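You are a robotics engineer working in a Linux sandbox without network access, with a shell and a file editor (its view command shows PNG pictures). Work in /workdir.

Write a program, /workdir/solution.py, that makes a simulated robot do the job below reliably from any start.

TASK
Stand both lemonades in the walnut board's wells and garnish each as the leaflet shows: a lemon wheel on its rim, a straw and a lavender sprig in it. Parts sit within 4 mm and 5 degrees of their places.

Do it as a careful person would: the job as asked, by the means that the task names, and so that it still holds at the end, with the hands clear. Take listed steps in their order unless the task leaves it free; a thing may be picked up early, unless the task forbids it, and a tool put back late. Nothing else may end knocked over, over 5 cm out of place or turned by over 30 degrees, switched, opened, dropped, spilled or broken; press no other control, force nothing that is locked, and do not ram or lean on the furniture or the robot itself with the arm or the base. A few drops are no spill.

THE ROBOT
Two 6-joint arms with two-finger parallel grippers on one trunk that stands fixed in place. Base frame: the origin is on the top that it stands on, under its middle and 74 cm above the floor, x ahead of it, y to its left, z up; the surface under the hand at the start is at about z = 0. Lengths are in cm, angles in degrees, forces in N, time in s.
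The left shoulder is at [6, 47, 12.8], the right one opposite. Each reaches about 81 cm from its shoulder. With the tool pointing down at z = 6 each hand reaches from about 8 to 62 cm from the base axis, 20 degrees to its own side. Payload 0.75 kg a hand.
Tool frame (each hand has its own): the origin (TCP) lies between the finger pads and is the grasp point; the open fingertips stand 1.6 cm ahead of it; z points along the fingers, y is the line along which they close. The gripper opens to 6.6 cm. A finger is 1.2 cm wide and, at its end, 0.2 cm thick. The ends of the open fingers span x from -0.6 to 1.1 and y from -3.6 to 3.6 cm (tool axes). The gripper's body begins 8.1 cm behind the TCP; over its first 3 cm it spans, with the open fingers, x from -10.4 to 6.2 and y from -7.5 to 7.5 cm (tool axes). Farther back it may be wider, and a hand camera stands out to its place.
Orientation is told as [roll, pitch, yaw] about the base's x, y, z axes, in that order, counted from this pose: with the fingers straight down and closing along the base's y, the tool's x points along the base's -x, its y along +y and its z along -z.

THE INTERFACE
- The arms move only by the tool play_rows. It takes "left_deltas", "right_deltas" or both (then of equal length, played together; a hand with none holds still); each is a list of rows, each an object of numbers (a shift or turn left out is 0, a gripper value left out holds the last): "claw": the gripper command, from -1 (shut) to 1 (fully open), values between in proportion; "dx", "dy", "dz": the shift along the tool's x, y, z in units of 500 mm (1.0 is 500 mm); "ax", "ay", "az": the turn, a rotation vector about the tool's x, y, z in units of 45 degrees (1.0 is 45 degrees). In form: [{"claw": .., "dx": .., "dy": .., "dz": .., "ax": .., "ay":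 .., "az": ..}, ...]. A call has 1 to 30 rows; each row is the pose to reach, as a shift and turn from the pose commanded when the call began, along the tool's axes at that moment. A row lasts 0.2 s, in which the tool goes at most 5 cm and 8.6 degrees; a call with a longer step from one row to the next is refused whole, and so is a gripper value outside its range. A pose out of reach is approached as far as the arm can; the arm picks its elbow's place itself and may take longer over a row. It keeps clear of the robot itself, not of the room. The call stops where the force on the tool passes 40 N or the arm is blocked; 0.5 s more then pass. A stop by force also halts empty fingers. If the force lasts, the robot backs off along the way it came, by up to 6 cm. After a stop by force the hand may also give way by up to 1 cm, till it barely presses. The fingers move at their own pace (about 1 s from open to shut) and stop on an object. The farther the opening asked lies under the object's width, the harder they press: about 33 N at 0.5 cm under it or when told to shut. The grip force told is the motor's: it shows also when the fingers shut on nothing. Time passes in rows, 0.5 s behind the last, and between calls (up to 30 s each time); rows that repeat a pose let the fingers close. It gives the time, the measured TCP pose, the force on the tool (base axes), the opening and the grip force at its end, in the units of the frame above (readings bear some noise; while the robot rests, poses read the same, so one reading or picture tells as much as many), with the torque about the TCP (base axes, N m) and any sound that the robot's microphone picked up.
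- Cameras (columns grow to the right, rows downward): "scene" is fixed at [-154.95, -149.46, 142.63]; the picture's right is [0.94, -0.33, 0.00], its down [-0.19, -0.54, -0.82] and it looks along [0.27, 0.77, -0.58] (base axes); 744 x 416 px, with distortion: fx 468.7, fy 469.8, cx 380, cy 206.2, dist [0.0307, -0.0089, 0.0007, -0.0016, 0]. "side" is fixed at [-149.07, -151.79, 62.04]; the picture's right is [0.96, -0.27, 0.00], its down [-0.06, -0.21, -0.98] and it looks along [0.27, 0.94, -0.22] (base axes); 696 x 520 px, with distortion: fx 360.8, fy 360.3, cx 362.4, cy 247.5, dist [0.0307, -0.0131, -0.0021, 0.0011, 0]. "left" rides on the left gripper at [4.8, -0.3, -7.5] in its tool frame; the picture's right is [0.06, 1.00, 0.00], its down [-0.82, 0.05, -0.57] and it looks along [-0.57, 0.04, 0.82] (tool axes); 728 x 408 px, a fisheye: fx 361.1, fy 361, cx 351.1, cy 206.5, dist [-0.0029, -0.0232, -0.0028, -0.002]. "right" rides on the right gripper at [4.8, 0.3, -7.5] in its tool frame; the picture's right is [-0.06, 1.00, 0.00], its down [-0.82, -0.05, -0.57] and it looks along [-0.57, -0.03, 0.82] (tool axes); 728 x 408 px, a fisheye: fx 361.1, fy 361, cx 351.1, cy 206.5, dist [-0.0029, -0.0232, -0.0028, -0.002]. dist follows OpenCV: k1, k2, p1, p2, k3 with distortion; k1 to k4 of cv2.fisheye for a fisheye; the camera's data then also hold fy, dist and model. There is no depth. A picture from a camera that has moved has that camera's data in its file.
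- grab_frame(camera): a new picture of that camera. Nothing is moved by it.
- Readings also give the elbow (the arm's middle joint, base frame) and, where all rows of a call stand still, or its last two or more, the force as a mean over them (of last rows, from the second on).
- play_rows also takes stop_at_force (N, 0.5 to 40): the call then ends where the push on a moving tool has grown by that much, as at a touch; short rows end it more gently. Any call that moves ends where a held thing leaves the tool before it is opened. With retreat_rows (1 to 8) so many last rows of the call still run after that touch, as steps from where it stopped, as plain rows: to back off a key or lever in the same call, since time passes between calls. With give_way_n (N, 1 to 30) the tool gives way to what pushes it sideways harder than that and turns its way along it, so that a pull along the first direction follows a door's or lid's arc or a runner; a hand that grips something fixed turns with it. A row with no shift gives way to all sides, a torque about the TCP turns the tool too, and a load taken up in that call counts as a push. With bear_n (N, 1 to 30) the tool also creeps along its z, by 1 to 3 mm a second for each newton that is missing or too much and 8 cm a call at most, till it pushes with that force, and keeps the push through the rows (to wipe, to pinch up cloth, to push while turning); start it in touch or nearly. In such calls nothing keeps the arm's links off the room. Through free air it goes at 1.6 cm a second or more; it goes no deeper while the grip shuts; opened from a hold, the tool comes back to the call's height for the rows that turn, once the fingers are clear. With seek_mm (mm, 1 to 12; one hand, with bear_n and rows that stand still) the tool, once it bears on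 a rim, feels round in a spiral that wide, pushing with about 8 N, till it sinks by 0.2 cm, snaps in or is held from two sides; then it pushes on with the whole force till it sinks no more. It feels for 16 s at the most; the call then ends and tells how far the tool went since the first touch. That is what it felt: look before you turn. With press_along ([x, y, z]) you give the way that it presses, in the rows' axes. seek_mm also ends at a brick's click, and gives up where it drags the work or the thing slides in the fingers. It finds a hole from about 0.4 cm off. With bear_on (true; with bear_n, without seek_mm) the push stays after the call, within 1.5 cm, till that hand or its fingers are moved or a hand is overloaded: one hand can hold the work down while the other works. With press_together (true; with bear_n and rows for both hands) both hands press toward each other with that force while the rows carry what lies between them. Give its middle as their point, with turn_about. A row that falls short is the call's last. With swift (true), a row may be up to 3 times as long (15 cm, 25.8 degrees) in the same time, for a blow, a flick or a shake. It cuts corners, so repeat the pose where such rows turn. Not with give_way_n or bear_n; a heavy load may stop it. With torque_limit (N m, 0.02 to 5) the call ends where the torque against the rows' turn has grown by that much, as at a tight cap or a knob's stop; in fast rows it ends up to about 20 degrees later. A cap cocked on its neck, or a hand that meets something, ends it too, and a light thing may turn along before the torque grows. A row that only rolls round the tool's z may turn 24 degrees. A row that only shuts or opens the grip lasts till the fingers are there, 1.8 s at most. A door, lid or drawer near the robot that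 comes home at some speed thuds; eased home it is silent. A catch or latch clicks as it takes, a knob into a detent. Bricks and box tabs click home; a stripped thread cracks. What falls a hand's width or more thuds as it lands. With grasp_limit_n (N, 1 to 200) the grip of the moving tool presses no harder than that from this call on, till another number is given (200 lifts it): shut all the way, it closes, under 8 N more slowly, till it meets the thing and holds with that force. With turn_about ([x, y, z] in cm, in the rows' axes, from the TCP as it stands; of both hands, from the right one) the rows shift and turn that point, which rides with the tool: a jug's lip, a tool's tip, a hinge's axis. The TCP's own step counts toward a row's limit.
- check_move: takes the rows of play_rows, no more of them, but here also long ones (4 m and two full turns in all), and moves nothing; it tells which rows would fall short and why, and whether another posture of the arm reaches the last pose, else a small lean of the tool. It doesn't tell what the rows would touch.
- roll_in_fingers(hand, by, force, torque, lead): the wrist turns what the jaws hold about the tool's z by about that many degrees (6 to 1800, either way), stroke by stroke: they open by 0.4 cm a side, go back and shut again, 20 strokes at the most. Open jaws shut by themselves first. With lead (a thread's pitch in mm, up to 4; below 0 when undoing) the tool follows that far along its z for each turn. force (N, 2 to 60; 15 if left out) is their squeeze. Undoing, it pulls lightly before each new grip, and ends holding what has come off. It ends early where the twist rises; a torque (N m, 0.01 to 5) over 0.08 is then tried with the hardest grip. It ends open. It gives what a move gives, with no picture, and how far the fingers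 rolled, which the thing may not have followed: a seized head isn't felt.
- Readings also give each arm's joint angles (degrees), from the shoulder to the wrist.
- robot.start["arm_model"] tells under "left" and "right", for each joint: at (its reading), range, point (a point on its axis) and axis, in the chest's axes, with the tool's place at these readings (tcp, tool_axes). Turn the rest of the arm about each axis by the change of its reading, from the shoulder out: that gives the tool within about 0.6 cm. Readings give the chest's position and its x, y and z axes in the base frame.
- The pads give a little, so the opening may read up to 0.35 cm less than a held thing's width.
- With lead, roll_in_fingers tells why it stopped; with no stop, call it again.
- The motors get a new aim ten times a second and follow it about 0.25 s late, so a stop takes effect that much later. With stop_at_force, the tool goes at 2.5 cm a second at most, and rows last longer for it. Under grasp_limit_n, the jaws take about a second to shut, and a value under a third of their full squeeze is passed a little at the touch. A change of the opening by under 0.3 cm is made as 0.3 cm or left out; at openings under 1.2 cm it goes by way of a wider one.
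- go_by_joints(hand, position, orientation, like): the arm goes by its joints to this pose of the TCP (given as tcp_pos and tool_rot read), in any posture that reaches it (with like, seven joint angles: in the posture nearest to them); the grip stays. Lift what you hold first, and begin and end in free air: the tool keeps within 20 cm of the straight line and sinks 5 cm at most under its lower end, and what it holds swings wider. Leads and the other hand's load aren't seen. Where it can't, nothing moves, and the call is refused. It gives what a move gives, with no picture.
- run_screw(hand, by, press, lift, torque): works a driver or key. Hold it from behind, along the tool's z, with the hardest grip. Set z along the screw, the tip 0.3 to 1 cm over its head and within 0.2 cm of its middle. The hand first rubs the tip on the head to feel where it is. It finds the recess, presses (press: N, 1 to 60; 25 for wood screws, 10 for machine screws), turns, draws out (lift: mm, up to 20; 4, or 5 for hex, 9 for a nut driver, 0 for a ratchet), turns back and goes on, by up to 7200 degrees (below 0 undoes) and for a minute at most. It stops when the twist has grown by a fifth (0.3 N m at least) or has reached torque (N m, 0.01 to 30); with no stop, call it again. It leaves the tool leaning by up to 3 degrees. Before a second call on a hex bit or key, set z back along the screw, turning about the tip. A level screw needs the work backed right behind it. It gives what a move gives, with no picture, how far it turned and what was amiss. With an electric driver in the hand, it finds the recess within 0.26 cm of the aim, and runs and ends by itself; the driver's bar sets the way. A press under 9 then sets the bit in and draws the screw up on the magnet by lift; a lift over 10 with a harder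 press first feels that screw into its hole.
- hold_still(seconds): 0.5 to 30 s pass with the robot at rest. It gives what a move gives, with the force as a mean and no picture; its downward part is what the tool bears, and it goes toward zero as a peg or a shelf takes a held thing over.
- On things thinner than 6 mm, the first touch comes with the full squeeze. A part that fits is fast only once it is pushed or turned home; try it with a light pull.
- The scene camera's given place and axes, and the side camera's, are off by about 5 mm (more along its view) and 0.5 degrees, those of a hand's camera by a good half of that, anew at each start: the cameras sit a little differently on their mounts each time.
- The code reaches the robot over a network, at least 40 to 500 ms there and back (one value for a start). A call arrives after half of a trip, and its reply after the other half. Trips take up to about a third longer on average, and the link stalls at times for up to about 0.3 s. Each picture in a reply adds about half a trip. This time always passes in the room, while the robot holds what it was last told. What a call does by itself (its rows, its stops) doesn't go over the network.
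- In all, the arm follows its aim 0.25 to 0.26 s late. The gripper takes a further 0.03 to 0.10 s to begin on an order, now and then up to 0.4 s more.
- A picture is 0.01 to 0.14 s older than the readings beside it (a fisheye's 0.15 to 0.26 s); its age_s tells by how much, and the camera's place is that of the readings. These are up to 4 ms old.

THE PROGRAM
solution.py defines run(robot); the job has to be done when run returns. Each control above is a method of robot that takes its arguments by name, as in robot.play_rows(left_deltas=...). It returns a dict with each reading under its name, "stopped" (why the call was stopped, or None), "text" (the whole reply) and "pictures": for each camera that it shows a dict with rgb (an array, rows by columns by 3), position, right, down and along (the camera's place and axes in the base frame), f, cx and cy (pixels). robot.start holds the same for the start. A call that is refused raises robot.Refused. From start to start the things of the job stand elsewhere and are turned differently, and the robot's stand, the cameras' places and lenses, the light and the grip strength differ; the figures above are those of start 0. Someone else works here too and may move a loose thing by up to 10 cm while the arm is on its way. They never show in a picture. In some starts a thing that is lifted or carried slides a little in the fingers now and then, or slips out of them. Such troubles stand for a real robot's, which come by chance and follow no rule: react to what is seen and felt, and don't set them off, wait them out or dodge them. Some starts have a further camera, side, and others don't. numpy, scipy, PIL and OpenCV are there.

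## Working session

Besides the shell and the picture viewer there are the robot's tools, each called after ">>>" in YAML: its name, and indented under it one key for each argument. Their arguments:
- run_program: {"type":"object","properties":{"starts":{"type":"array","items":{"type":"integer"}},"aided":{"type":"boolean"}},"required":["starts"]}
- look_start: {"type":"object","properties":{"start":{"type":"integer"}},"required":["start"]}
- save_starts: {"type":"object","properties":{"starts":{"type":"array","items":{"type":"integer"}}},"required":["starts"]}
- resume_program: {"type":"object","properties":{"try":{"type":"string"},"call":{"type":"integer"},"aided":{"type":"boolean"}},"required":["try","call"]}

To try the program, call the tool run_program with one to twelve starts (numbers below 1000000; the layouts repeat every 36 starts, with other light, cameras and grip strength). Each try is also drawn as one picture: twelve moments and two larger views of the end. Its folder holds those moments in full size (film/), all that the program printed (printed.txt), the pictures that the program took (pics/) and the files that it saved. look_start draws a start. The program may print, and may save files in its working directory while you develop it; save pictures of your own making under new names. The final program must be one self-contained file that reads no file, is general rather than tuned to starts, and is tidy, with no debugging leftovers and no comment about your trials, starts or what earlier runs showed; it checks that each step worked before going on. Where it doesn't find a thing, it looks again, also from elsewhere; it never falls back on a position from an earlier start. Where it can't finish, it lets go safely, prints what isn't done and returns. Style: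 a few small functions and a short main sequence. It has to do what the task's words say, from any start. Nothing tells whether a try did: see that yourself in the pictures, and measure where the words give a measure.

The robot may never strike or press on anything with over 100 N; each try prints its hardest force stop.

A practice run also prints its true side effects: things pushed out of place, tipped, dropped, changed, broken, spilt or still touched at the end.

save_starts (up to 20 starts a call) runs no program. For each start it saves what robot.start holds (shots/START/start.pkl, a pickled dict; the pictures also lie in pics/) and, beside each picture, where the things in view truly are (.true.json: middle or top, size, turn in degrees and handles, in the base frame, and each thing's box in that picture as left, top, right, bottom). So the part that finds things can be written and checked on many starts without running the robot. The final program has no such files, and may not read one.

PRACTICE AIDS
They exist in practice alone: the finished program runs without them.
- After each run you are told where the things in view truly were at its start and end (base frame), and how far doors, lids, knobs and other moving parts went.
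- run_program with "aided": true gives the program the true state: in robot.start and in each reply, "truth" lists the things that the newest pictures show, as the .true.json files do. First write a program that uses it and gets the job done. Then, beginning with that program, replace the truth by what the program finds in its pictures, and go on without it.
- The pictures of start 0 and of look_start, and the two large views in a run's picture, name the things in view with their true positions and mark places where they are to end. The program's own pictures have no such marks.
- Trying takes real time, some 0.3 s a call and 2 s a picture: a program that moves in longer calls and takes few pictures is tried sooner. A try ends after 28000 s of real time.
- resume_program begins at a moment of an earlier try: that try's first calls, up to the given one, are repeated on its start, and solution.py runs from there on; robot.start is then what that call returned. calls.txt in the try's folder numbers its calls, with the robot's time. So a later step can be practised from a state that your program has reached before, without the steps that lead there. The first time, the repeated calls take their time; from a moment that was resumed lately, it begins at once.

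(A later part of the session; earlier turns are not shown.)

```bash
cd /workdir && ls && cmp solution.py old/final_C.py && echo same && wc -l src/*.py && cat src/g_steps.py src/z_main.py
```

```text
__pycache__
dev
old
pics
runs
shots
solution.py
src
start0
same
  172 src/a_geom.py
  172 src/b_view.py
  349 src/c_things.py
  210 src/d_arm.py
  137 src/e_plan.py
  208 src/f_cell.py
  366 src/g_steps.py
   86 src/z_main.py
 1700 total


# ---------------------------------------------------------------- measuring from near by

WATCHING = spread(0.35, 0.6)  # a view that the things in it correct
FAR = 1.5, 0.8, 0.4, 0.15, 0.08  # reaches for a thing that may be well off its pose


def look_at(cell, arm, things, count=2, keep_off=()):
    """Pictures of some things, from near by and from directions that differ; the newest first.

    Each has as its companion a picture by the other hand.
    """
    marks = [thing.place(thing.marks()) for thing in things]
    obstacles = cell.obstacles(arm) + list(keep_off)
    poses, eyes, seen = vantages(arm, np.vstack(marks), (16, 36), obstacles, cell.screens(arm))
    shares = [part.mean(1) + 0.03 for part in np.split(seen, np.cumsum([len(points) for points in marks])[:-1], 1)]
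    sights = eyes - np.vstack(marks).mean(0)
    worth = np.prod(shares, 0) / np.linalg.norm(sights, axis=1) / (1 + ((angle_between(sights, Z) - 62) / 30) ** 2)
    level = unit(sights * [1, 1, 0])
    apart = np.abs(np.cross(level[:, None], level)[..., 2])
    gain, chosen, views = np.max(worth * apart / (150 + effort(poses[:, None], poses)), 1), [], []
    for _ in range(count):
        chosen.append(travel_to_best(arm, poses, worth * gain / (150 + effort(arm.pose, poses)), obstacles))
        gain = apart[chosen].min(0)
        views.insert(0, arm.look())
        if cell.other(arm).held:
            views[0].companion = cell.other(arm).look()
    return views


def sight(views, thing, prior):
    """Measure a thing as the newest view has it, which comes first."""
    fit = measure(views, [thing], [FIXED] + [STRAY] * (len(views) - 1) + [prior], FAR)
    if quality(fit) < 0.17 or quality(fit, views=0) < 0.12:
        raise Missing(f"the {thing.NAME} is not where it was")
    return fit.things[0]


def compare(cell, well, views, guesses, prior):
    """Measure a thing, from the best of some guesses, together with the board and what else is in place at a well."""
    keys = [key for key in cell.sound(*KINDS) if key[1] == well]
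    others, watching = [cell.board] + [cell.placed[key] for key in keys], [WATCHING] * len(views)
    spreads = [FIXED] + [spread((0.2, 0.2, 0.05), 1.0 * (kind is Wheel)) for kind, _ in keys]
    if len(guesses) > 1:
        near = measure(views, others, watching + spreads).views
        fits = [measure(near, [guess], [FIXED] * len(views) + [prior], (1.2, 0.6, 0.3, 0.15)) for guess in guesses]
        guesses = max(fits, key=quality).things
    fits = [measure(views, guesses + others, watching + [prior] + spreads, reaches) for reaches in (FAR, FAR[2:])]
    fit = max(fits, key=lambda fit: fit.hits.sum())
    if quality(fit, 1) < 0.1 and quality(fit, min(len(others), 2)) < 0.15:
        raise Missing("the board is not where it was")
    if quality(fit) < 0.14:
        raise Trouble(f"the {guesses[0].NAME} is not clearly seen at its place")
    cell.placed.update((key, thing) for key, thing in zip(keys, fit.things[2:]) if key[0] is not Wheel)
    return fit.things[0]


def drift(held, height, before, after):
    """How far a stick has moved at some height, across the fingers and along itself, between two pictures by that hand."""
    cells = grid((-1.5, -2), (1.5, 2), 0.01)
    points = held.place(height * Z) + cells[..., :1] * Y + cells[..., 1:] * held.R[:, 2]
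    old, new = (view.at(held.HUE, view.pixels(view.tool[0] + points @ view.tool[1].T)) for view in (before, after))
    match = cv2.matchTemplate(np.float32(new), np.float32(old[40:-40, 80:-80]), cv2.TM_CCOEFF_NORMED)
    return (np.array(np.unravel_index(np.argmax(match), match.shape)) - (40, 80)) / 100


def slide(held, before, after):
    """How far a held stick has slid along itself."""
    top, low = (drift(held, height, before, after) for height in (held.LENGTH - 1, held.GRIP - 3.5))
    if max(abs(top[0]), abs(low[0])) > 0.08:
        raise Trouble(f"the {held.NAME} has turned in the fingers")
    return top[1]


def plumb(cell, views, stick):
    """Measure a stick in the other hand finely. The straws that stand already show what is upright."""
    own, count, straws = views[0].companion, len(views), cell.sound(Straw)
    held = stick.seen_from(*own.tool)
    for view in views:
        then = held.slid(-slide(held, view.companion, own)).carried(*view.companion.tool)
        view.lag = np.r_[then.p - stick.p, turned_by(then.R @ stick.R.T)]
    spreads = [spread(0.2, 1)] + [spread((0.2, 0.2, 0.1), 0)] * len(straws)
    things = [stick.bare(), *straws.values(), cell.board]
    fit = measure(views, things, [WATCHING] * count + spreads + [FIXED], (0.6, 0.4, 0.25, 0.12))
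    fit = measure(fit.views, fit.things[:-1], [spread(0.1, 0.3)] * count + spreads, (0.3, 0.15, 0.08, 0.05))
    if np.sqrt(np.diag(fit.covariance)[6 * count + 3:][:2]).max() > 0.35:
        raise Trouble(f"the {stick.NAME} is not clearly seen beside its glass")
    cell.placed.update(zip(straws, fit.things[1:]))
    return type(stick)(fit.things[0].p, fit.things[0].R)


def in_place(cell, thing, well):
    """Whether a measured thing is in its place. One that passed before the next part came gets the benefit of the doubt."""
    seat, middle = cell.seat(type(thing), well), thing.marks().mean(0)
    angle, doubt = angle_between(thing.R[:, 2], Z), 1
    if isinstance(thing, Wheel):
        twist = wrap(bearing(thing.R[:, 0]) - bearing(seat.R[:, 0]), 0, 180)
        angle = np.hypot(angle, 0.6 * twist)  # pictures tell a twist only roughly
        doubt = 1.5 if (Straw, well) in cell.placed else 1
    elif isinstance(thing, Straw) and angle < 2.5:
        doubt = 1.35 if (Sprig, well) in cell.placed else 1
    return angle < 4.8 and np.linalg.norm((thing.place(middle) - seat.place(middle)) @ seat.R / thing.LEEWAY) < doubt


def inspect(cell, well):
    """Measure the parts at a well that have no verdict, and give them one; a bad one only after a second look."""
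    kinds = [kind for kind in KINDS if (kind, well) in cell.placed and (kind, well) not in cell.verdicts]
    glass, views = cell.placed[Glass, well], []
    arm = max(cell.arms.values(), key=lambda arm: (not arm.held, np.linalg.norm(arm.tool[0] - glass.p)))
    toppled = [np.array([[*glass.p[:2], 4, 14, 18], [*glass.p[:2], 6.5, 18, 25]])] if (Straw, well) in cell.placed else []
    for _ in range(2):
        things = [cell.board if Glass in kinds else glass] + [cell.placed[kind, well] for kind in kinds]
        views = look_at(cell, arm, things, 3, toppled) + (views or [cell.other(arm).look()])
        for kind, thing in zip(kinds, things[1:]):
            thing = cell.placed[kind, well] = compare(cell, well, views, [thing] + thing.slumped(glass), kind.LOOSE)
            cell.verdicts[kind, well] = in_place(cell, thing, well)
            if cell.verdicts[kind, well] and kind is not Wheel:
                seat, middle = cell.seat(kind, well), thing.marks().mean(0)
                cell.placed[kind, well] = kind(seat.p + (thing.place(middle) - seat.place(middle)) * [1, 1, 0], seat.R)
        kinds = [kind for kind in kinds if not cell.verdicts[kind, well]]
        if not kinds:
            return
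    print(*(f"{name_of(kind, well)} is not in its place" for kind in kinds), sep="\n")


# ---------------------------------------------------------------- taking and setting things

PINCH = np.array([0.35, 0, 1.05])  # where the fingers hold a thing, in tool axes


def hand_pose(arm, held, p, R):
    """The tool's pose at which a held thing has its grip point at p and the axes R."""
    axes = R @ held.R.T
    return pose_of(arm.hand, p - axes @ held.p, axes)


def stances(arm, held, thing, spins, way, obstacles, whim, costs=0):
    """From which sides the open hand can have hold of a thing, also at some shifts from there. A whim varies the choice.

    Gives a few that differ, the best first: how badly each goes, and the thing turned to suit.
    How near the hand may come to the first obstacle, the robot's own body, is left to the robot.
    """
    R = thing.R @ about(Z, spins)
    poses = hand_pose(arm, held, thing.p, R)
    sweep = np.array([backed(poses, back) for back in (0, 2, 5, 9)] +
                     [shifted(poses, by * [1, 1, share]) for by in way for share in (0.3, 0.6, 1)])
    clear, room = clearance(arm, sweep, obstacles, thing.WIDE).min(0), joint_room(arm, sweep).min(0)
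    cost = costs + np.sum(np.maximum(3 - clear, 0) ** 2, -1) + 0.02 * np.maximum(15 - room, 0) ** 2
    cost += 1e-4 * np.sum(arm.joints(poses)[:, 3::2] ** 2, -1) + min(whim, 2) * RANDOM.random(len(cost))
    score = (clear[:, 1:].min(-1) > 0) * (room > 1) / (1 + cost)
    best = [int(i) for _, _, i in peaks(score, np.c_[heading(spins)[:, :2], range(len(R))], 3, 0.5)]
    return [(cost[i], type(thing)(thing.p, R[i])) for i in best]


def settings(cell, arm, held, well, obstacles, whim=0):
    """The stances for setting a held thing at a well."""
    seat, way = cell.seat(type(held), well), cell.offset(well, held.STAGES)
    return stances(arm, held, seat, held.SIDES, way, obstacles, whim, held.COSTS)


def grasps_for(cell, arm, thing, well, obstacles):
    """Grasps for both taking a thing and setting it, the best first.

    Each has the thing turned to suit, and the thing in tool axes before (met) and after (held) the pads have righted it.
    """
    kind, grasps = type(thing), []
    way, whim = cell.way_out(thing, well), cell.setbacks[kind, well]
    for pitch in kind.PITCHES:
        held = kind(PINCH, axes_of(np.array([0, 0, 0, 0, pitch, 0.0])).T)
        for (second, _), tilt in product(settings(cell, arm, held, well, obstacles)[:1], kind.TILTS):
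            met = kind(PINCH, held.R @ about(X, tilt))
            for first, turned in stances(arm, met, thing, kind.SPINS, way, obstacles, whim, kind.HARMS):
                cost = first + second + 0.05 * abs(pitch - kind.PITCHES[0]) + 0.15 * abs(tilt)
                grasps.append(SimpleNamespace(cost=cost, turned=turned, met=met, held=held))
    return sorted(grasps, key=lambda grasp: grasp.cost)


def close_in(arm, met, thing, views, prior):
    """Bring the open fingers round a thing, measuring it anew on the way, and grip it."""
    for back in (4.5, 2, 0):
        views = [arm.look()] + views
        thing = sight(views, thing, prior)
        goal = backed(hand_pose(arm, met, thing.p, thing.R), back)
        arm.settle(goal, 0.25 if back else 0.1, tries=4)
        if np.linalg.norm(arm.tool[0] - goal[:3]) > 0.6:
            raise Trouble(f"something keeps the fingers from the {thing.NAME}")
    arm.grip(thing.GAP, thing.GAP, force=thing.FORCE)
    if arm.squeeze < 1.2 or not 0.15 < arm.gap < thing.GAP + 0.95:
        raise Missing(f"the fingers have missed the {thing.NAME}")
    return thing


def take(cell, arm, known, well, prior):
    """Look at a thing, grip it so that it can be set at a well, and lift it."""
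    arm.grip(OPEN)
    views = look_at(cell, arm, [known])
    thing = sight(views, known, prior)
    arm.grip(thing.WIDE)
    grasps, lift = grasps_for(cell, arm, thing, well, cell.obstacles(arm, known)), cell.way_out(thing, well)[-1]
    poses = [hand_pose(arm, grasp.met, thing.p, grasp.turned.R) for grasp in grasps]
    ways = [[backed(pose, 9), *shifted(np.array([backed(pose, 9), pose, shifted(pose, lift)]), SIDE[arm.hand] * Y)]
            for pose in poses]
    grasp, start = grasps[travel(arm, ways, cell.obstacles(arm))], arm.pose
    try:
        thing = close_in(arm, grasp.met, grasp.turned, views, prior)
    except Trouble:
        arm.grip(thing.WIDE)
        arm.move(start, step=1)
        raise
    way = [shifted(arm.pose, by) for by in cell.way_out(thing, well)]
    cell.forget(known)
    arm.held, arm.origin = grasp.held, (way[-1], arm.pose)
    arm.move(*way, step=0.6)


def pick(cell, kind, well):
    """Take a thing for a well: the one that is there already, with either hand, else the handiest one in stock."""
    if (kind, well) in cell.placed:
        options = [(arm, cell.placed[kind, well]) for arm in cell.arms.values() if not arm.held]
        prior = kind.LOOSE
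        cell.setbacks[kind, well] += 1
        cell.verdicts.pop((kind, well), None)
        cell.disturb(well)
    else:
        options = [(cell.arms[kind.HAND], thing) for thing in cell.stock if type(thing) is kind]
        prior = kind.SPREAD
    if not options:
        raise Missing(f"no {kind.NAME} is to be seen")
    for arm, _ in options:
        cell.park(cell.other(arm))
    grasps = [grasps_for(cell, arm, thing, well, cell.obstacles(arm, thing)) for arm, thing in options]
    costs = [each[0].cost if each else np.inf for each in grasps]
    take(cell, *options[np.argmin(costs)], well, prior)


def let_go(cell, arm):
    """Open the fingers little by little, and draw them back."""
    thing, arm.held = arm.held.carried(*arm.tool), None
    cell.note(thing)
    arm.grip(*(arm.gap + 0.42 * np.arange(1, 4)), thing.WIDE)
    arm.move(backed(arm.pose, 8), step=0.8)
    arm.grip(OPEN)


def put_back(cell, arm):
    """Return a held thing to where it was taken from."""
    travel(arm, arm.origin[:1], cell.obstacles(arm))
    arm.settle(arm.origin[0])
    arm.move(arm.origin[1], step=0.4)
    let_go(cell, arm)


def watch(cell, arm, well, goal):
    """Measure how a glass or wheel sits in the fingers, against its place, with pictures by both hands."""
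    thing = arm.held.carried(*arm.tool)
    way = np.vstack([np.linspace(arm.pose, goal, 4), [backed(goal, 8)]])
    base = cell.board if isinstance(thing, Glass) else cell.placed[Glass, well]
    views = look_at(cell, cell.other(arm), [thing, base], 2, [as_obstacle(*arm.balls(way, OPEN))])
    guesses = [arm.held.slid(-down).carried(*arm.tool) for down in thing.SLIDES]
    thing = compare(cell, well, views + [views[0].companion], guesses, thing.HELD)
    arm.held = thing.seen_from(*arm.tool)
    return thing


def fit_in(cell, arm, well, pose_at):
    """Lower a glass into its well, or a wheel onto its rim, stage by stage."""
    kind = type(arm.held)
    if kind is Wheel:
        arm.grip(kind.GAP, kind.GAP, force=kind.FIRM)
    for stage in kind.STAGES[:-1]:
        arm.settle(pose_at(stage))
        watch(cell, arm, well, pose_at(0 * Z))
        arm.settle(pose_at(stage), 0.07)
    arm.settle(pose_at(kind.STAGES[-1]), 0.1, tries=3, step=0.5)
    arm.move(pose_at(kind.DROP * Z), step=0.15)
    if not in_place(cell, watch(cell, arm, well, pose_at(0 * Z)), well):
        raise Trouble(f"the {kind.NAME} did not go into its place")


def risk_of(cell, arm, well):
    """Above 1, the held stick may not stay in its place if it is let go now."""
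    stick, seat, ends = arm.held.carried(*arm.tool), cell.seat(type(arm.held), well), np.outer([0, Straw.LENGTH], Z)
    return stick.risk(*(stick.place(ends) - seat.place(ends) - stick.DROP * Z) @ seat.R)


def track(arm, before):
    """Allow for a slide of the held stick since a picture by that hand. Gives the picture to go by from now on."""
    after = arm.look()
    slid = slide(arm.held, before, after)
    if abs(slid) < 0.05:
        return before
    arm.held = arm.held.slid(slid)
    return after


def stays(arm, across):
    """Ease the fingers off a sprig, and tell whether to leave it so.

    If its head follows one of them, its foot is off the other way. It is then gripped again, unless it has slid
    toward the fingertips, which would wedge it against the straw.
    """
    held, jaws, arm.held = arm.held, arm.tool[1][:, 1], None
    arm.grip(1.35)
    before = arm.look()
    arm.grip(1.75, 1.75)
    after = arm.look()
    moved = drift(held, held.GRIP - 2.2, before, after)[0] + (after.tool[0] - before.tool[0]) @ jaws
    slid = moved / (across @ jaws)
    again = abs(moved) > 0.08 and slid * across @ arm.tool[1][:, 2] < 0.04
    if again:
        arm.grip(held.GAP, held.GAP, force=held.FORCE)
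        head, foot = slid * across - moved * jaws, -0.2 * np.sign(slid) * across
        change = np.r_[head, np.degrees(np.cross(Z, head - foot) / held.GRIP)]
        held = held.carried(*arm.tool).moved(change).seen_from(*arm.tool)
    arm.held = held
    return not again


def stand_in(cell, arm, well, pose_at):
    """Measure a stick beside its glass, where all of it shows. Then hold it just above the glass's bottom."""
    kind, (_, beside, high, over, low) = type(arm.held), arm.held.STAGES
    arm.settle(pose_at(beside), 0.2)
    neighbours = [thing for (_, at), thing in cell.sound(Glass, Straw).items() if at == well]
    views = look_at(cell, cell.other(arm), [arm.held.carried(*arm.tool).bare(), *neighbours], 6)
    before = views[0].companion
    stick = compare(cell, well, views + [before], [arm.held.carried(*arm.tool)], kind.HELD)
    arm.held = plumb(cell, views, stick).seen_from(*arm.tool)
    cell.park(cell.other(arm))
    arm.move(pose_at(high), step=1.2)
    arm.settle(pose_at(over), 0.15, tries=3)
    arm.settle(pose_at(low), 0.15, tries=2, step=0.6)
    for tries in range(40):
        goal = pose_at(kind.DROP * Z)
        arm.move(run_up(arm, pose_at(low), goal, cell.obstacles(arm)), goal, step=0.7)
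        if risk_of(cell, arm, well) < 1 + tries / 40:
            before = track(arm, before)
            if risk_of(cell, arm, well) < 1.4 + tries / 40:
                if kind is Straw or stays(arm, cell.seat(kind, well).R[:, 0]):
                    return
                before = track(arm, before)
    raise Trouble(f"the arm does not come to rest with the {kind.NAME} at its place")


def place(cell, arm, well):
    """Bring the held thing to its place and let go of it there; if that goes amiss, lift it clear again."""
    def pose_at(stage, turned=None):
        seat, R = cell.seat(kind, well), (turned or chosen).R
        return hand_pose(arm, arm.held, seat.p + cell.offset(well, stage), swing(R[:, 2], seat.R[:, 2]) @ R)

    kind = type(arm.held)
    cell.park(cell.other(arm))
    obstacles = cell.obstacles(arm)
    sides = settings(cell, arm, arm.held, well, obstacles, cell.setbacks[kind, well])
    _, chosen = sides[travel(arm, [[pose_at(stage, turned) for stage in kind.STAGES] for _, turned in sides], obstacles)]
    clear = pose_at(kind.STAGES[:, 2].max() * Z)[2]
    try:
        (stand_in if issubclass(kind, Stick) else fit_in)(cell, arm, well, pose_at)
    except Slipped:
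        raise
    except Trouble:
        cell.disturb(well)
        aside = shifted(arm.pose, cell.offset(well, kind.STAGES[-1]))
        arm.move(aside, np.r_[aside[:2], max(clear, aside[2]), aside[3:]], step=0.6)
        raise
    let_go(cell, arm)


# ---------------------------------------------------------------- the job

# In the leaflet's order; each arm serves the well that is farther from it first.
PARTS = [(Glass, RIGHT_WELL), (Glass, LEFT_WELL), (Wheel, LEFT_WELL), (Wheel, RIGHT_WELL),
         (Straw, LEFT_WELL), (Straw, RIGHT_WELL), (Sprig, RIGHT_WELL), (Sprig, LEFT_WELL)]
PATIENCE = 9  # setbacks after which a part is left as it is


def advance(cell, kind, well):
    """Take the next step toward having one part in its place. Only a sprig may wait in a hand meanwhile."""
    holder = next((arm for arm in cell.arms.values() if type(arm.held) is kind), None)
    loaded = [arm for arm in cell.arms.values() if arm.held]
    if (kind, well) in cell.placed and (kind, well) not in cell.verdicts:
        inspect(cell, well)
    elif holder and (kind, well) not in cell.placed:
        place(cell, holder, well)
    elif holder or any(type(arm.held) is not Sprig for arm in loaded):
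        put_back(cell, holder or next(arm for arm in loaded if type(arm.held) is not Sprig))
    elif kind is Straw and (Sprig, well) in cell.placed and not loaded:
        pick(cell, Sprig, well)
    else:
        pick(cell, kind, well)


def recover(cell, kind, trouble):
    """Find out how things stand after a step has failed."""
    if isinstance(trouble, Slipped):
        arm, thing = trouble.arm, trouble.thing
        arm.grip(OPEN)
        arm.move(backed(arm.pose, 6), step=0.8)
        if not cell.note(thing):
            search(cell, type(thing))
    elif isinstance(trouble, Missing):
        search(cell, kind)


def open_parts(cell):
    """The parts that are not known to be in place and can still be worked on."""
    return [(kind, well) for kind, well in PARTS if not cell.verdicts.get((kind, well))
            and cell.setbacks[kind, well] < PATIENCE and (kind is Glass or cell.verdicts.get((Glass, well)))]


def attempt(step, *arguments):
    """Take a step; gives what went wrong, if anything did."""
    try:
        step(*arguments)
    except Trouble as trouble:
        print(trouble)
        return trouble


def assemble(cell):
    while open_parts(cell):
        kind, well = open_parts(cell)[0]
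        trouble = attempt(advance, cell, kind, well)
        if trouble:
            cell.setbacks[kind, well] += 1
            attempt(recover, cell, kind, trouble)


def review(cell):
    """Check all the garnish and mend what is amiss, until a round has needed no mending."""
    setbacks = None
    while setbacks != cell.setbacks:
        setbacks = cell.setbacks.copy()
        for kind, well in cell.sound(Wheel, Straw, Sprig):
            cell.disturb(well, [kind])
        assemble(cell)


def run(robot):
    cell = Cell(robot)
    for arm in cell.arms.values():
        attempt(arm.move, shifted(arm.pose, 6 * arm.homeward + (30.5 - arm.pose[2]) * Z))
    if any(attempt(get_ready, cell) is None for _ in range(3)):
        assemble(cell)
        review(cell)
    for arm in cell.arms.values():
        if arm.held:
            attempt(put_back, cell, arm)
        attempt(cell.park, arm)
    for kind, well in PARTS:
        if not cell.verdicts.get((kind, well)):
            print(f"Not done: {name_of(kind, well)} is not seen in its place.")
```

```bash
cd /workdir && cat src/c_things.py
```

```text
# ---------------------------------------------------------------- things
# An outline is a list of curves: points, tangents, outward normals, and a function that tells how much a
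# spot looks like that edge (1 and more: enough). It gets at(map, pixels outward) and the pixels to a cm.

def rise(at, name, offset=0.0):
    """How much a map grows outward."""
    return at(name, offset + 0.8) - at(name, offset - 0.8)


def trough(at, name, half):
    """How much lower a map is in a stripe of some half width than on both sides of it."""
    return np.minimum(rise(at, name, half), -rise(at, name, -half))


def prism(eye, rim, normals, up, low, high, count=5):
    """The outline of a prism as an eye sees it."""
    facing, parts = dot(eye - rim, normals) > 0, []
    for height, out in ((low, -up), (high, up)):
        edge = facing != (dot(eye - height * up, out) > 0)
        parts.append((rim[edge] + height * up, np.cross(up, normals[edge]), np.where(facing[:, None], out, normals)[edge]))
    for i in np.flatnonzero(facing != np.roll(facing, 1)):
        parts.append(line(rim[i] + low * up, rim[i] + high * up, normals[i], count))
    return joined(parts)


def line(a, b, outward, count):
    return np.linspace(a, b, count + 2)[1:-1], np.tile(b - a, (count, 1)), np.tile(outward, (count, 1))


def joined(parts):
    return tuple(map(np.concatenate, zip(*parts)))


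def column(low, high, radius, step):
    """Balls [x, y, z, radius] along the z axis."""
    heights = np.linspace(low + radius, high - radius, int(np.ceil((high - low - 2 * radius) / step)) + 1)
    return np.c_[np.outer(heights, Z), np.full(len(heights), radius)]


class Thing:
    """A thing at a pose. Its p is the point by which it is gripped, GRIP above the origin of its shape.

    To find it: its HUE shows over the heights CORE, with RADIUS; at the start p is REST high, it is turned
    like one of TURNS and known to within SPREAD. A picture of it should show its MARKS. BALLS fill it.
    To take it: the HAND, opened WIDE, leans by one of PITCHES and TILTS, comes from one of SPINS, at their HARMS,
    shuts toward GAP with FORCE, lifts it by LIFT and carries it at PACE; it is then known to within HELD, but may
    slide down by SLIDES. To set it: SEAT is the place of its origin (outward, back, up) from the middle of a glass's
    foot; the hand comes from one of SIDES, at their COSTS, halts at STAGES off that place and lets go DROP above it;
    it is then known to within LOOSE, and has to be within LEEWAY.
    """
    GRIP, FUZZ, TURNS, HELD, LOOSE = 0.0, 0.025, [np.eye(3)], spread(0.6, 3), spread(0.6, 3)
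    WIDE, FORCE, PACE, TILTS, SLIDES, HARMS, COSTS = 3.0, 200, 2.0, [0], [0], 0, 0
    SPINS = SIDES = np.arange(0, 360, 6)

    def __init__(self, p, R):
        self.p, self.R = p, R

    def place(self, points):
        return self.p + (points - self.GRIP * Z) @ self.R.T

    def local(self, points):
        return (points - self.p) @ self.R + self.GRIP * Z

    def moved(self, change):
        return type(self)(self.p + change[:3], turn(change[3:]) @ self.R)

    def slid(self, up):
        return type(self)(self.p + up * self.R[:, 2], self.R)

    def carried(self, p, R):
        return type(self)(p + R @ self.p, R @ self.R)

    def seen_from(self, p, R):
        return type(self)(R.T @ (self.p - p), R.T @ self.R)

    def balls(self):
        return self.place(self.BALLS[:, :3]), self.BALLS[:, 3]

    def marks(self):
        return self.MARKS

    def stand(self):
        """What it stands in at the start, as [x, y, radius, bottom, top]."""
        return np.r_[self.p[:2], 0, 0, 0]

    def slumped(self, glass):
        """Other poses in which it may come to rest at a glass."""
        return []


class Fingers(Thing):
    """The open fingers, in tool axes."""

    def outline(self, eye):
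        edges = zip(FINGER_EDGES, FINGER_EDGES[1:], (X, -Y, -Y), (14, 6, 16))
        curve = map(finger_points, joined(line(*edge) for edge in edges), (OPEN, 0, 0))
        return [(*curve, lambda at, cm: 18 * rise(at, "blue") * (at("blue", -4) < 0.35))]


class Board(Thing):
    """The board, with its x toward the left well."""
    HALF, CORNER, TOP, FLOOR, WELLS, WELL_RADIUS = np.array([12.5, 6.0]), 2.58, 1.7, 0.8, np.outer([6, -6], X), 2.73
    BALLS = np.array([[x, y, -1.3, 3.0] for x in np.linspace(-9.8, 9.8, 6) for y in (-3.3, 0, 3.3)])
    MARKS = np.array([[x, y, 1.7] for x in (-12, 0, 12) for y in (-5.5, 5.5)])

    def rim(self, count):
        points = ring(count)[:, :2] * self.HALF
        points /= np.abs(points / self.HALF).max(1, keepdims=True)
        core = np.clip(points, self.CORNER - self.HALF, self.HALF - self.CORNER)
        normals = np.c_[unit(points - core), np.zeros(count)]
        return np.c_[core, np.zeros(count)] + self.CORNER * normals, normals

    def outline(self, eye):
        def edge(at, cm):
            wood = np.maximum(at("warm", -2.5), at("warm", -4.5)) - at("warm", 3) > 0.1
            return 22 * rise(at, "blue") * wood * (at("blue", 3) > 0.25)

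        def well_edge(at, cm):
            return 11 * rise(at, "light") * (at("red", 2.5) > 0.1) * (at("red", -4) > 0.1) * (at("yellow", -4) > 0)

        curves = [(*prism(eye, *self.rim(140), Z, 0, self.TOP, 1), edge)]
        for well in self.WELLS:
            far = ring(40)[dot(ring(40), unit(well - eye)) > 0.15]
            curves.append((well + self.TOP * Z + self.WELL_RADIUS * far, np.cross(Z, far), far, well_edge))
        return curves


class Glass(Thing):
    NAME, HUE, CORE, RADIUS, REST = "glass", "drink", (6, 11), 2.0, 11.5
    GRIP, HEIGHT, LEVEL, RIM = 11.5, 15.0, 11.15, 2.8
    BALLS, SPREAD = column(0, 15, 2.9, 2), spread((1, 1, 0.3), 0.2)
    MARKS = np.vstack([np.outer([0.5, 7], Z), 2.8 * ring(4) + 15 * Z])
    HAND, WIDE, PITCHES, GAP, LIFT, PACE, SLIDES = "left", OPEN, (30, 22, 38, 46), 4.9, 4.5, 1.0, (0, 1.3, 2.6)
    SEAT, STAGES, DROP, LEEWAY = (0, 0, 0), np.outer([4.6, 1.2, 0.35], Z), -0.1, (0.6, 0.6, 0.5)

    def outline(self, eye):
        def rim(at, cm):
            outer, inner = (side * rise(at, "light", side * np.maximum(0.8, 0.09 * cm)) for side in (1, -1))
            return 9 * np.minimum(np.abs(outer), np.abs(inner)) * (outer * inner > 0)

        def wall(at, cm):
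            beyond = np.max([np.hypot(6 * rise(at, "light", d), 16 * rise(at, "yellow", d)) for d in (2.5, 4)], 0)
            step = 16 * np.maximum(rise(at, "yellow"), 0) + 6 * np.abs(rise(at, "light"))
            return step * (at("yellow", 2.5) > -0.05) - 0.7 * beyond

        points, along, outward = prism(eye, 2.6 * ring(36), ring(36), Z, 0, self.LEVEL, 14)
        points[:, :2] *= np.interp(points[:, 2:], [0, 10.5, self.LEVEL], [2.47, 2.7, 2.5]) / 2.6
        top = self.HEIGHT * Z + self.RIM * ring(60)
        return [(top, np.cross(Z, ring(60)), ring(60), rim), (points, along, outward, wall)]


class Wheel(Thing):
    """A lemon wheel about its middle, with y across its faces and the slit downward.

    It is soft, so it is carried lightly and held FIRM only to push it onto the rim.
    """
    NAME, HUE, CORE, RADIUS, REST = "lemon wheel", "lemon", (0.6, 2.2), 0.8, 4.9
    GRIP, TURNS, TILTS = 1.7, about(Z, np.array([-60, 0, 60])), (0, -8, 8, -15, 15)
    HELD, LOOSE = spread(0.6, 0.8), spread(0.6, (0.8, 0.8, 4))
    SPINS = SIDES = np.array([0, 180])
    BALLS = np.array([[2 * np.cos(a), 0, 2 * np.sin(a), 0.5] for a in np.radians(np.arange(0, 360, 20))])
    SPREAD, MARKS = spread((1, 1, 0.3), (0.5, 0.5, 20)), np.array([[2.4, 0, 0], [-2.4, 0, 0], [0, 0, -2], [0, 0, 0]])
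    HAND, PITCHES, FORCE, FIRM, GAP, LIFT = "right", (35, 28, 42, 20, 50, 10, 58, 0), 2, 5, 0, 4.5
    SEAT, STAGES, DROP, LEEWAY = (2.8, 0, 14.6), np.outer([5, 3.3, 0.5], Z), -0.05, (0.45, 0.36, 0.5)

    def stand(self):
        return np.r_[(self.p + 3.3 * self.R[:, 0] * np.sign(self.R[0, 0]))[:2], 4.8, 0, 3.6]

    def outline(self, eye):
        def edge(at, cm):
            return -7 * rise(at, "yellow") * (at("yellow", -2) > 0.4) * (at("red", -2) < 0.35)

        normals = ring(60)[:, [0, 2, 1]]
        curve = prism(eye, 2.5 * normals, normals, Y, -0.35, 0.35)
        curves = [(*(part[(np.abs(curve[0][:, 0]) > 0.6) | (curve[0][:, 2] > 0)] for part in curve), edge)]
        if abs(unit(eye)[1]) > 0.5:
            face = 0.35 * np.sign(eye[1]) * Y
            slit = joined(line(face + [0.2 * s, 0, -1.9], face + [0.2 * s, 0, 0.2], -s * X, 7) for s in (1, -1))
            curves.append((*slit, edge))
        return curves


class Stick(Thing):
    """A thing that stays on its foot only if it is let go just so. Its risk weighs how far foot and top are off."""
    PITCHES = 55, 48, 62, 40
    STAGES = np.array([(-5.4, 0, 4), (-5.4, 0, 0.6), (-5.4, 0, 15.5), (0, -0.5, 15.5), (0, -0.5, 1.7)])

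    def sunk(self):
        """How much of its length is hidden in the drink, or in what it stands in."""
        foot = self.place(0 * Z)[2]
        return np.clip(((12.2 if foot > 1.4 else 7) - foot) / self.R[2, 2], 0, 12)

    def marks(self):
        return self.MARKS[self.MARKS[:, 2] >= self.sunk()]

    def slumped(self, glass):
        foot = self.place(0 * Z)
        axes = unit(glass.place(2.3 * ring(12) + glass.HEIGHT * Z) - foot)
        return [type(self)(foot + self.GRIP * axis, swing(self.R[:, 2], axis) @ self.R) for axis in axes]


class Straw(Stick):
    NAME, HUE, CORE, RADIUS, REST = "straw", "copper", (7, 19.5), 0.3, 18.9
    GRIP, LENGTH = 18.3, 20.0
    BALLS, SPREAD, MARKS = column(0, 20, 0.45, 1), spread((1, 1, 0.3), 0.7), np.outer([0, 4, 8, 11, 14, 17], Z)
    HAND, GAP, LIFT = "right", 0.35, 6.5
    SEAT, DROP, LEEWAY = (-0.6, 0.66, 1.2), 0.45, (0.38, 0.38, 1.5)

    @staticmethod
    def risk(foot, top):
        return max(*np.abs(top) / (0.1, 0.1, 0.14), np.hypot(*(top - foot)[:2]) / 0.14)

    def bare(self):
        return BareStraw(self.p, self.R)

    def stand(self):
        return np.r_[self.p[:2], 4, 0, 5]

    def outline(self, eye):
        def edge(at, cm):
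            return -8 * rise(at, "warm") * (at("red", -np.maximum(1.5, 0.15 * cm)) > 0.22)

        return [(*prism(eye, 0.4 * ring(16), ring(16), Z, self.sunk(), self.LENGTH, 40), edge)]


class Sprig(Stick):
    """Its stem is too thin to stand on, so its head is leant on the straw's top.

    Their axes are TOUCH apart there, and at least SPAN at the foot. The head slides off unless foot, head and
    straw are in line. The fingers point along that line, to catch it if it does.
    The head bears a squeeze along its x or y, but not between the two.
    """
    NAME, HUE, CORE, RADIUS, REST = "lavender sprig", "bloom", (20.3, 21.9), 0.4, 20.5
    GRIP, LENGTH, TOUCH, SPAN, FUZZ = 21.6, 23.0, 1.06, 1.6, 0.08
    TURNS, SIDES = about(Z, np.arange(0, 360, 60)) @ about(Y, 23) @ about(Z, -19), np.arange(216, 325, 6)
    HARMS, COSTS = 5 * np.sin(np.radians(2 * Thing.SPINS)) ** 4, ((SIDES - 270) / 15) ** 2
    BALLS, SPREAD = np.vstack([column(0, 17.7, 0.3, 1), column(17.7, 23, 0.6, 1)]), spread((1, 1, 0.3), (3, 3, 25))
    MARKS = np.outer([0, 2, 7, 11, 15, 17, 19], Z)
    HAND, GAP, LIFT = "left", 0.75, 9.5
    SEAT, DROP, LEEWAY = (-0.6, -0.95, 1.2), 0.2, (0.55, 0.55, 1.5)

    @staticmethod
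    def risk(foot, top):
        return max(*np.abs(top) / (0.1, 0.08, 0.12), abs(foot[1]) / 0.12, abs(1.5 * top[0] - foot[0]) / 0.08)

    def bare(self):
        return BareStem(self.p, self.R)

    def stand(self):
        return np.r_[self.place(4.9 * Z)[:2], 2.8, 0, 7]

    def outline(self, eye):
        def head(at, cm):
            inside = np.mean([at("yellow", d * cm) for d in (-0.4, -0.2, 0, 0.2, 0.4)], 0)
            return 9 * (np.minimum(at("yellow", -0.75 * cm), at("yellow", 0.75 * cm)) - inside) * (inside < -0.08)

        def stem(at, cm):
            core = np.mean([at("leaf", d * cm) for d in (-0.24, -0.12, -0.06, 0, 0, 0.06, 0.12, 0.24)], 0)
            return 5 * core * (1 - np.minimum(at("leaf", -1.2 * cm), at("leaf", 1.2 * cm))) * (
                1 + np.clip(trough(at, "light", np.maximum(0.8, 0.12 * cm)), 0, 0.3))

        def end(at, cm):
            return 7 * (at("yellow", 0.25 * cm) - at("yellow", -0.25 * cm)) * (at("yellow", -0.25 * cm) < -0.1)

        side = unit(np.cross(Z, eye))
        ends = joined(line(z * Z - 0.3 * side, z * Z + 0.3 * side, s * Z, 3) for z, s in ((17.6, -1), (22.7, 1)))
        bloom, stalk = line(17.8 * Z, 22.6 * Z, side, 20), line(self.sunk() * Z, 17.6 * Z, side, 44)
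        return [(*bloom, head), (*stalk, stem), (*ends, end)]


class BareStraw(Straw):
    """A straw that shows from end to end."""

    def sunk(self):
        return 0


class BareStem(Sprig):
    """A sprig's stem that shows from end to end, with the board behind its foot."""
    FUZZ = 0.01

    def sunk(self):
        return 0

    def outline(self, eye):
        def stem(at, cm):
            half = np.maximum(0.8, 0.1 * cm)
            dark, green = np.maximum([trough(at, "light", half), trough(at, "red", half + 0.5)], 0)
            return 10 * dark * (at("red") < 0) + 40 * green

        def foot(at, cm):
            inside, outside = ([at("red", side * d) for d in (3, 5, 8)] for side in (-1, 1))
            return 20 * rise(at, "red") * (np.min(outside, 0) > np.max(inside, 0) + 0.05)

        side = unit(np.cross(Z, eye))
        return [(*line(0.2 * Z, 17.5 * Z, side, 100), stem), (*line(-0.07 * (Z + side), -0.07 * (Z - side), -Z, 3), foot)]


KINDS = Glass, Wheel, Straw, Sprig


def varied(views, point, count):
    """Some of the views, near to a point and from directions that differ."""
    sights = np.array([view.p - point for view in views]).reshape(-1, 3)
    apart, chosen = np.ones(len(views)), []
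    for _ in range(min(count, len(views))):
        chosen.append(np.argmax(apart / np.linalg.norm(sights, axis=1)))
        apart = np.minimum(apart, np.linalg.norm(unit(sights) - unit(sights[chosen[-1]]), axis=1))
    return [views[i] for i in chosen]


def spot(kind, views, low, high):
    """Things of a kind that stand between two corners, the surest first: where the views agree on their hue."""
    cells = grid(low, high, 0.4)
    heights = kind.REST - kind.GRIP + np.linspace(*kind.CORE, 5)
    points = np.dstack([cells, np.zeros(cells.shape[:2])])[:, :, None] + np.outer(heights, Z)
    votes = count = 0
    for view in views:
        pixels = view.pixels(points)
        shown = view.shows(pixels)
        votes, count = votes + np.mean(view.at(kind.HUE, pixels) * shown, -1), count + shown.mean(-1)
    score = gaussian_filter(np.maximum(votes / (count + 0.8) - 0.3, 0), kind.RADIUS / 0.8) - 0.02
    fits = []
    for cell in peaks(score, cells, 6, 4):
        p = np.r_[cell, kind.REST]
        near = varied([view for view in views if view.shows(view.pixels(p[None]))[0]], p, 6)
        if len(near) > 1:
            spreads = [STRAY] * len(near) + [kind.SPREAD]
            tries = [measure(near, [kind(p, R)], spreads, (1.5, 0.8, 0.4)) for R in kind.TURNS]
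            fits.append(measure(near, max(tries, key=lambda fit: fit.hits.sum()).things, spreads))
    return sorted(fits, key=quality, reverse=True)


def spot_board(view, count=3):
    """Likely poses of the board: a walnut patch of its shape on bright ground."""
    cells = grid((-10, -45), (50, 45), 0.5)
    pixels = view.pixels(np.dstack([cells, np.full(cells.shape[:2], 1.2)]))
    wood, shown = view.at("walnut", pixels), view.shows(pixels)
    bright = (view.at("blue", pixels) > 0.4) * (view.at("red", pixels) < 0.1)
    scores, turns = [], about(Z, np.arange(0, 180, 6))
    for R in turns:
        local = np.abs(grid((-17, -17), (17.1, 17.1), 0.5) @ R[:2, :2])
        inner, outer = (np.all(local < Board.HALF + margin, -1) * 1.0 for margin in (0, 3))
        scores.append(sum(cv2.filter2D(image * shown, -1, kernel, borderType=cv2.BORDER_CONSTANT) for image, kernel in
                          ((wood - 0.3 - 0.5 * bright, inner), (0.3 * bright - wood, outer - inner))))
    places = np.dstack([cells, np.argmax(scores, 0)])
    return [Board(np.r_[x, y, 0], turns[int(i)]) for x, y, i in peaks(np.max(scores, 0), places, count, 5)]
```

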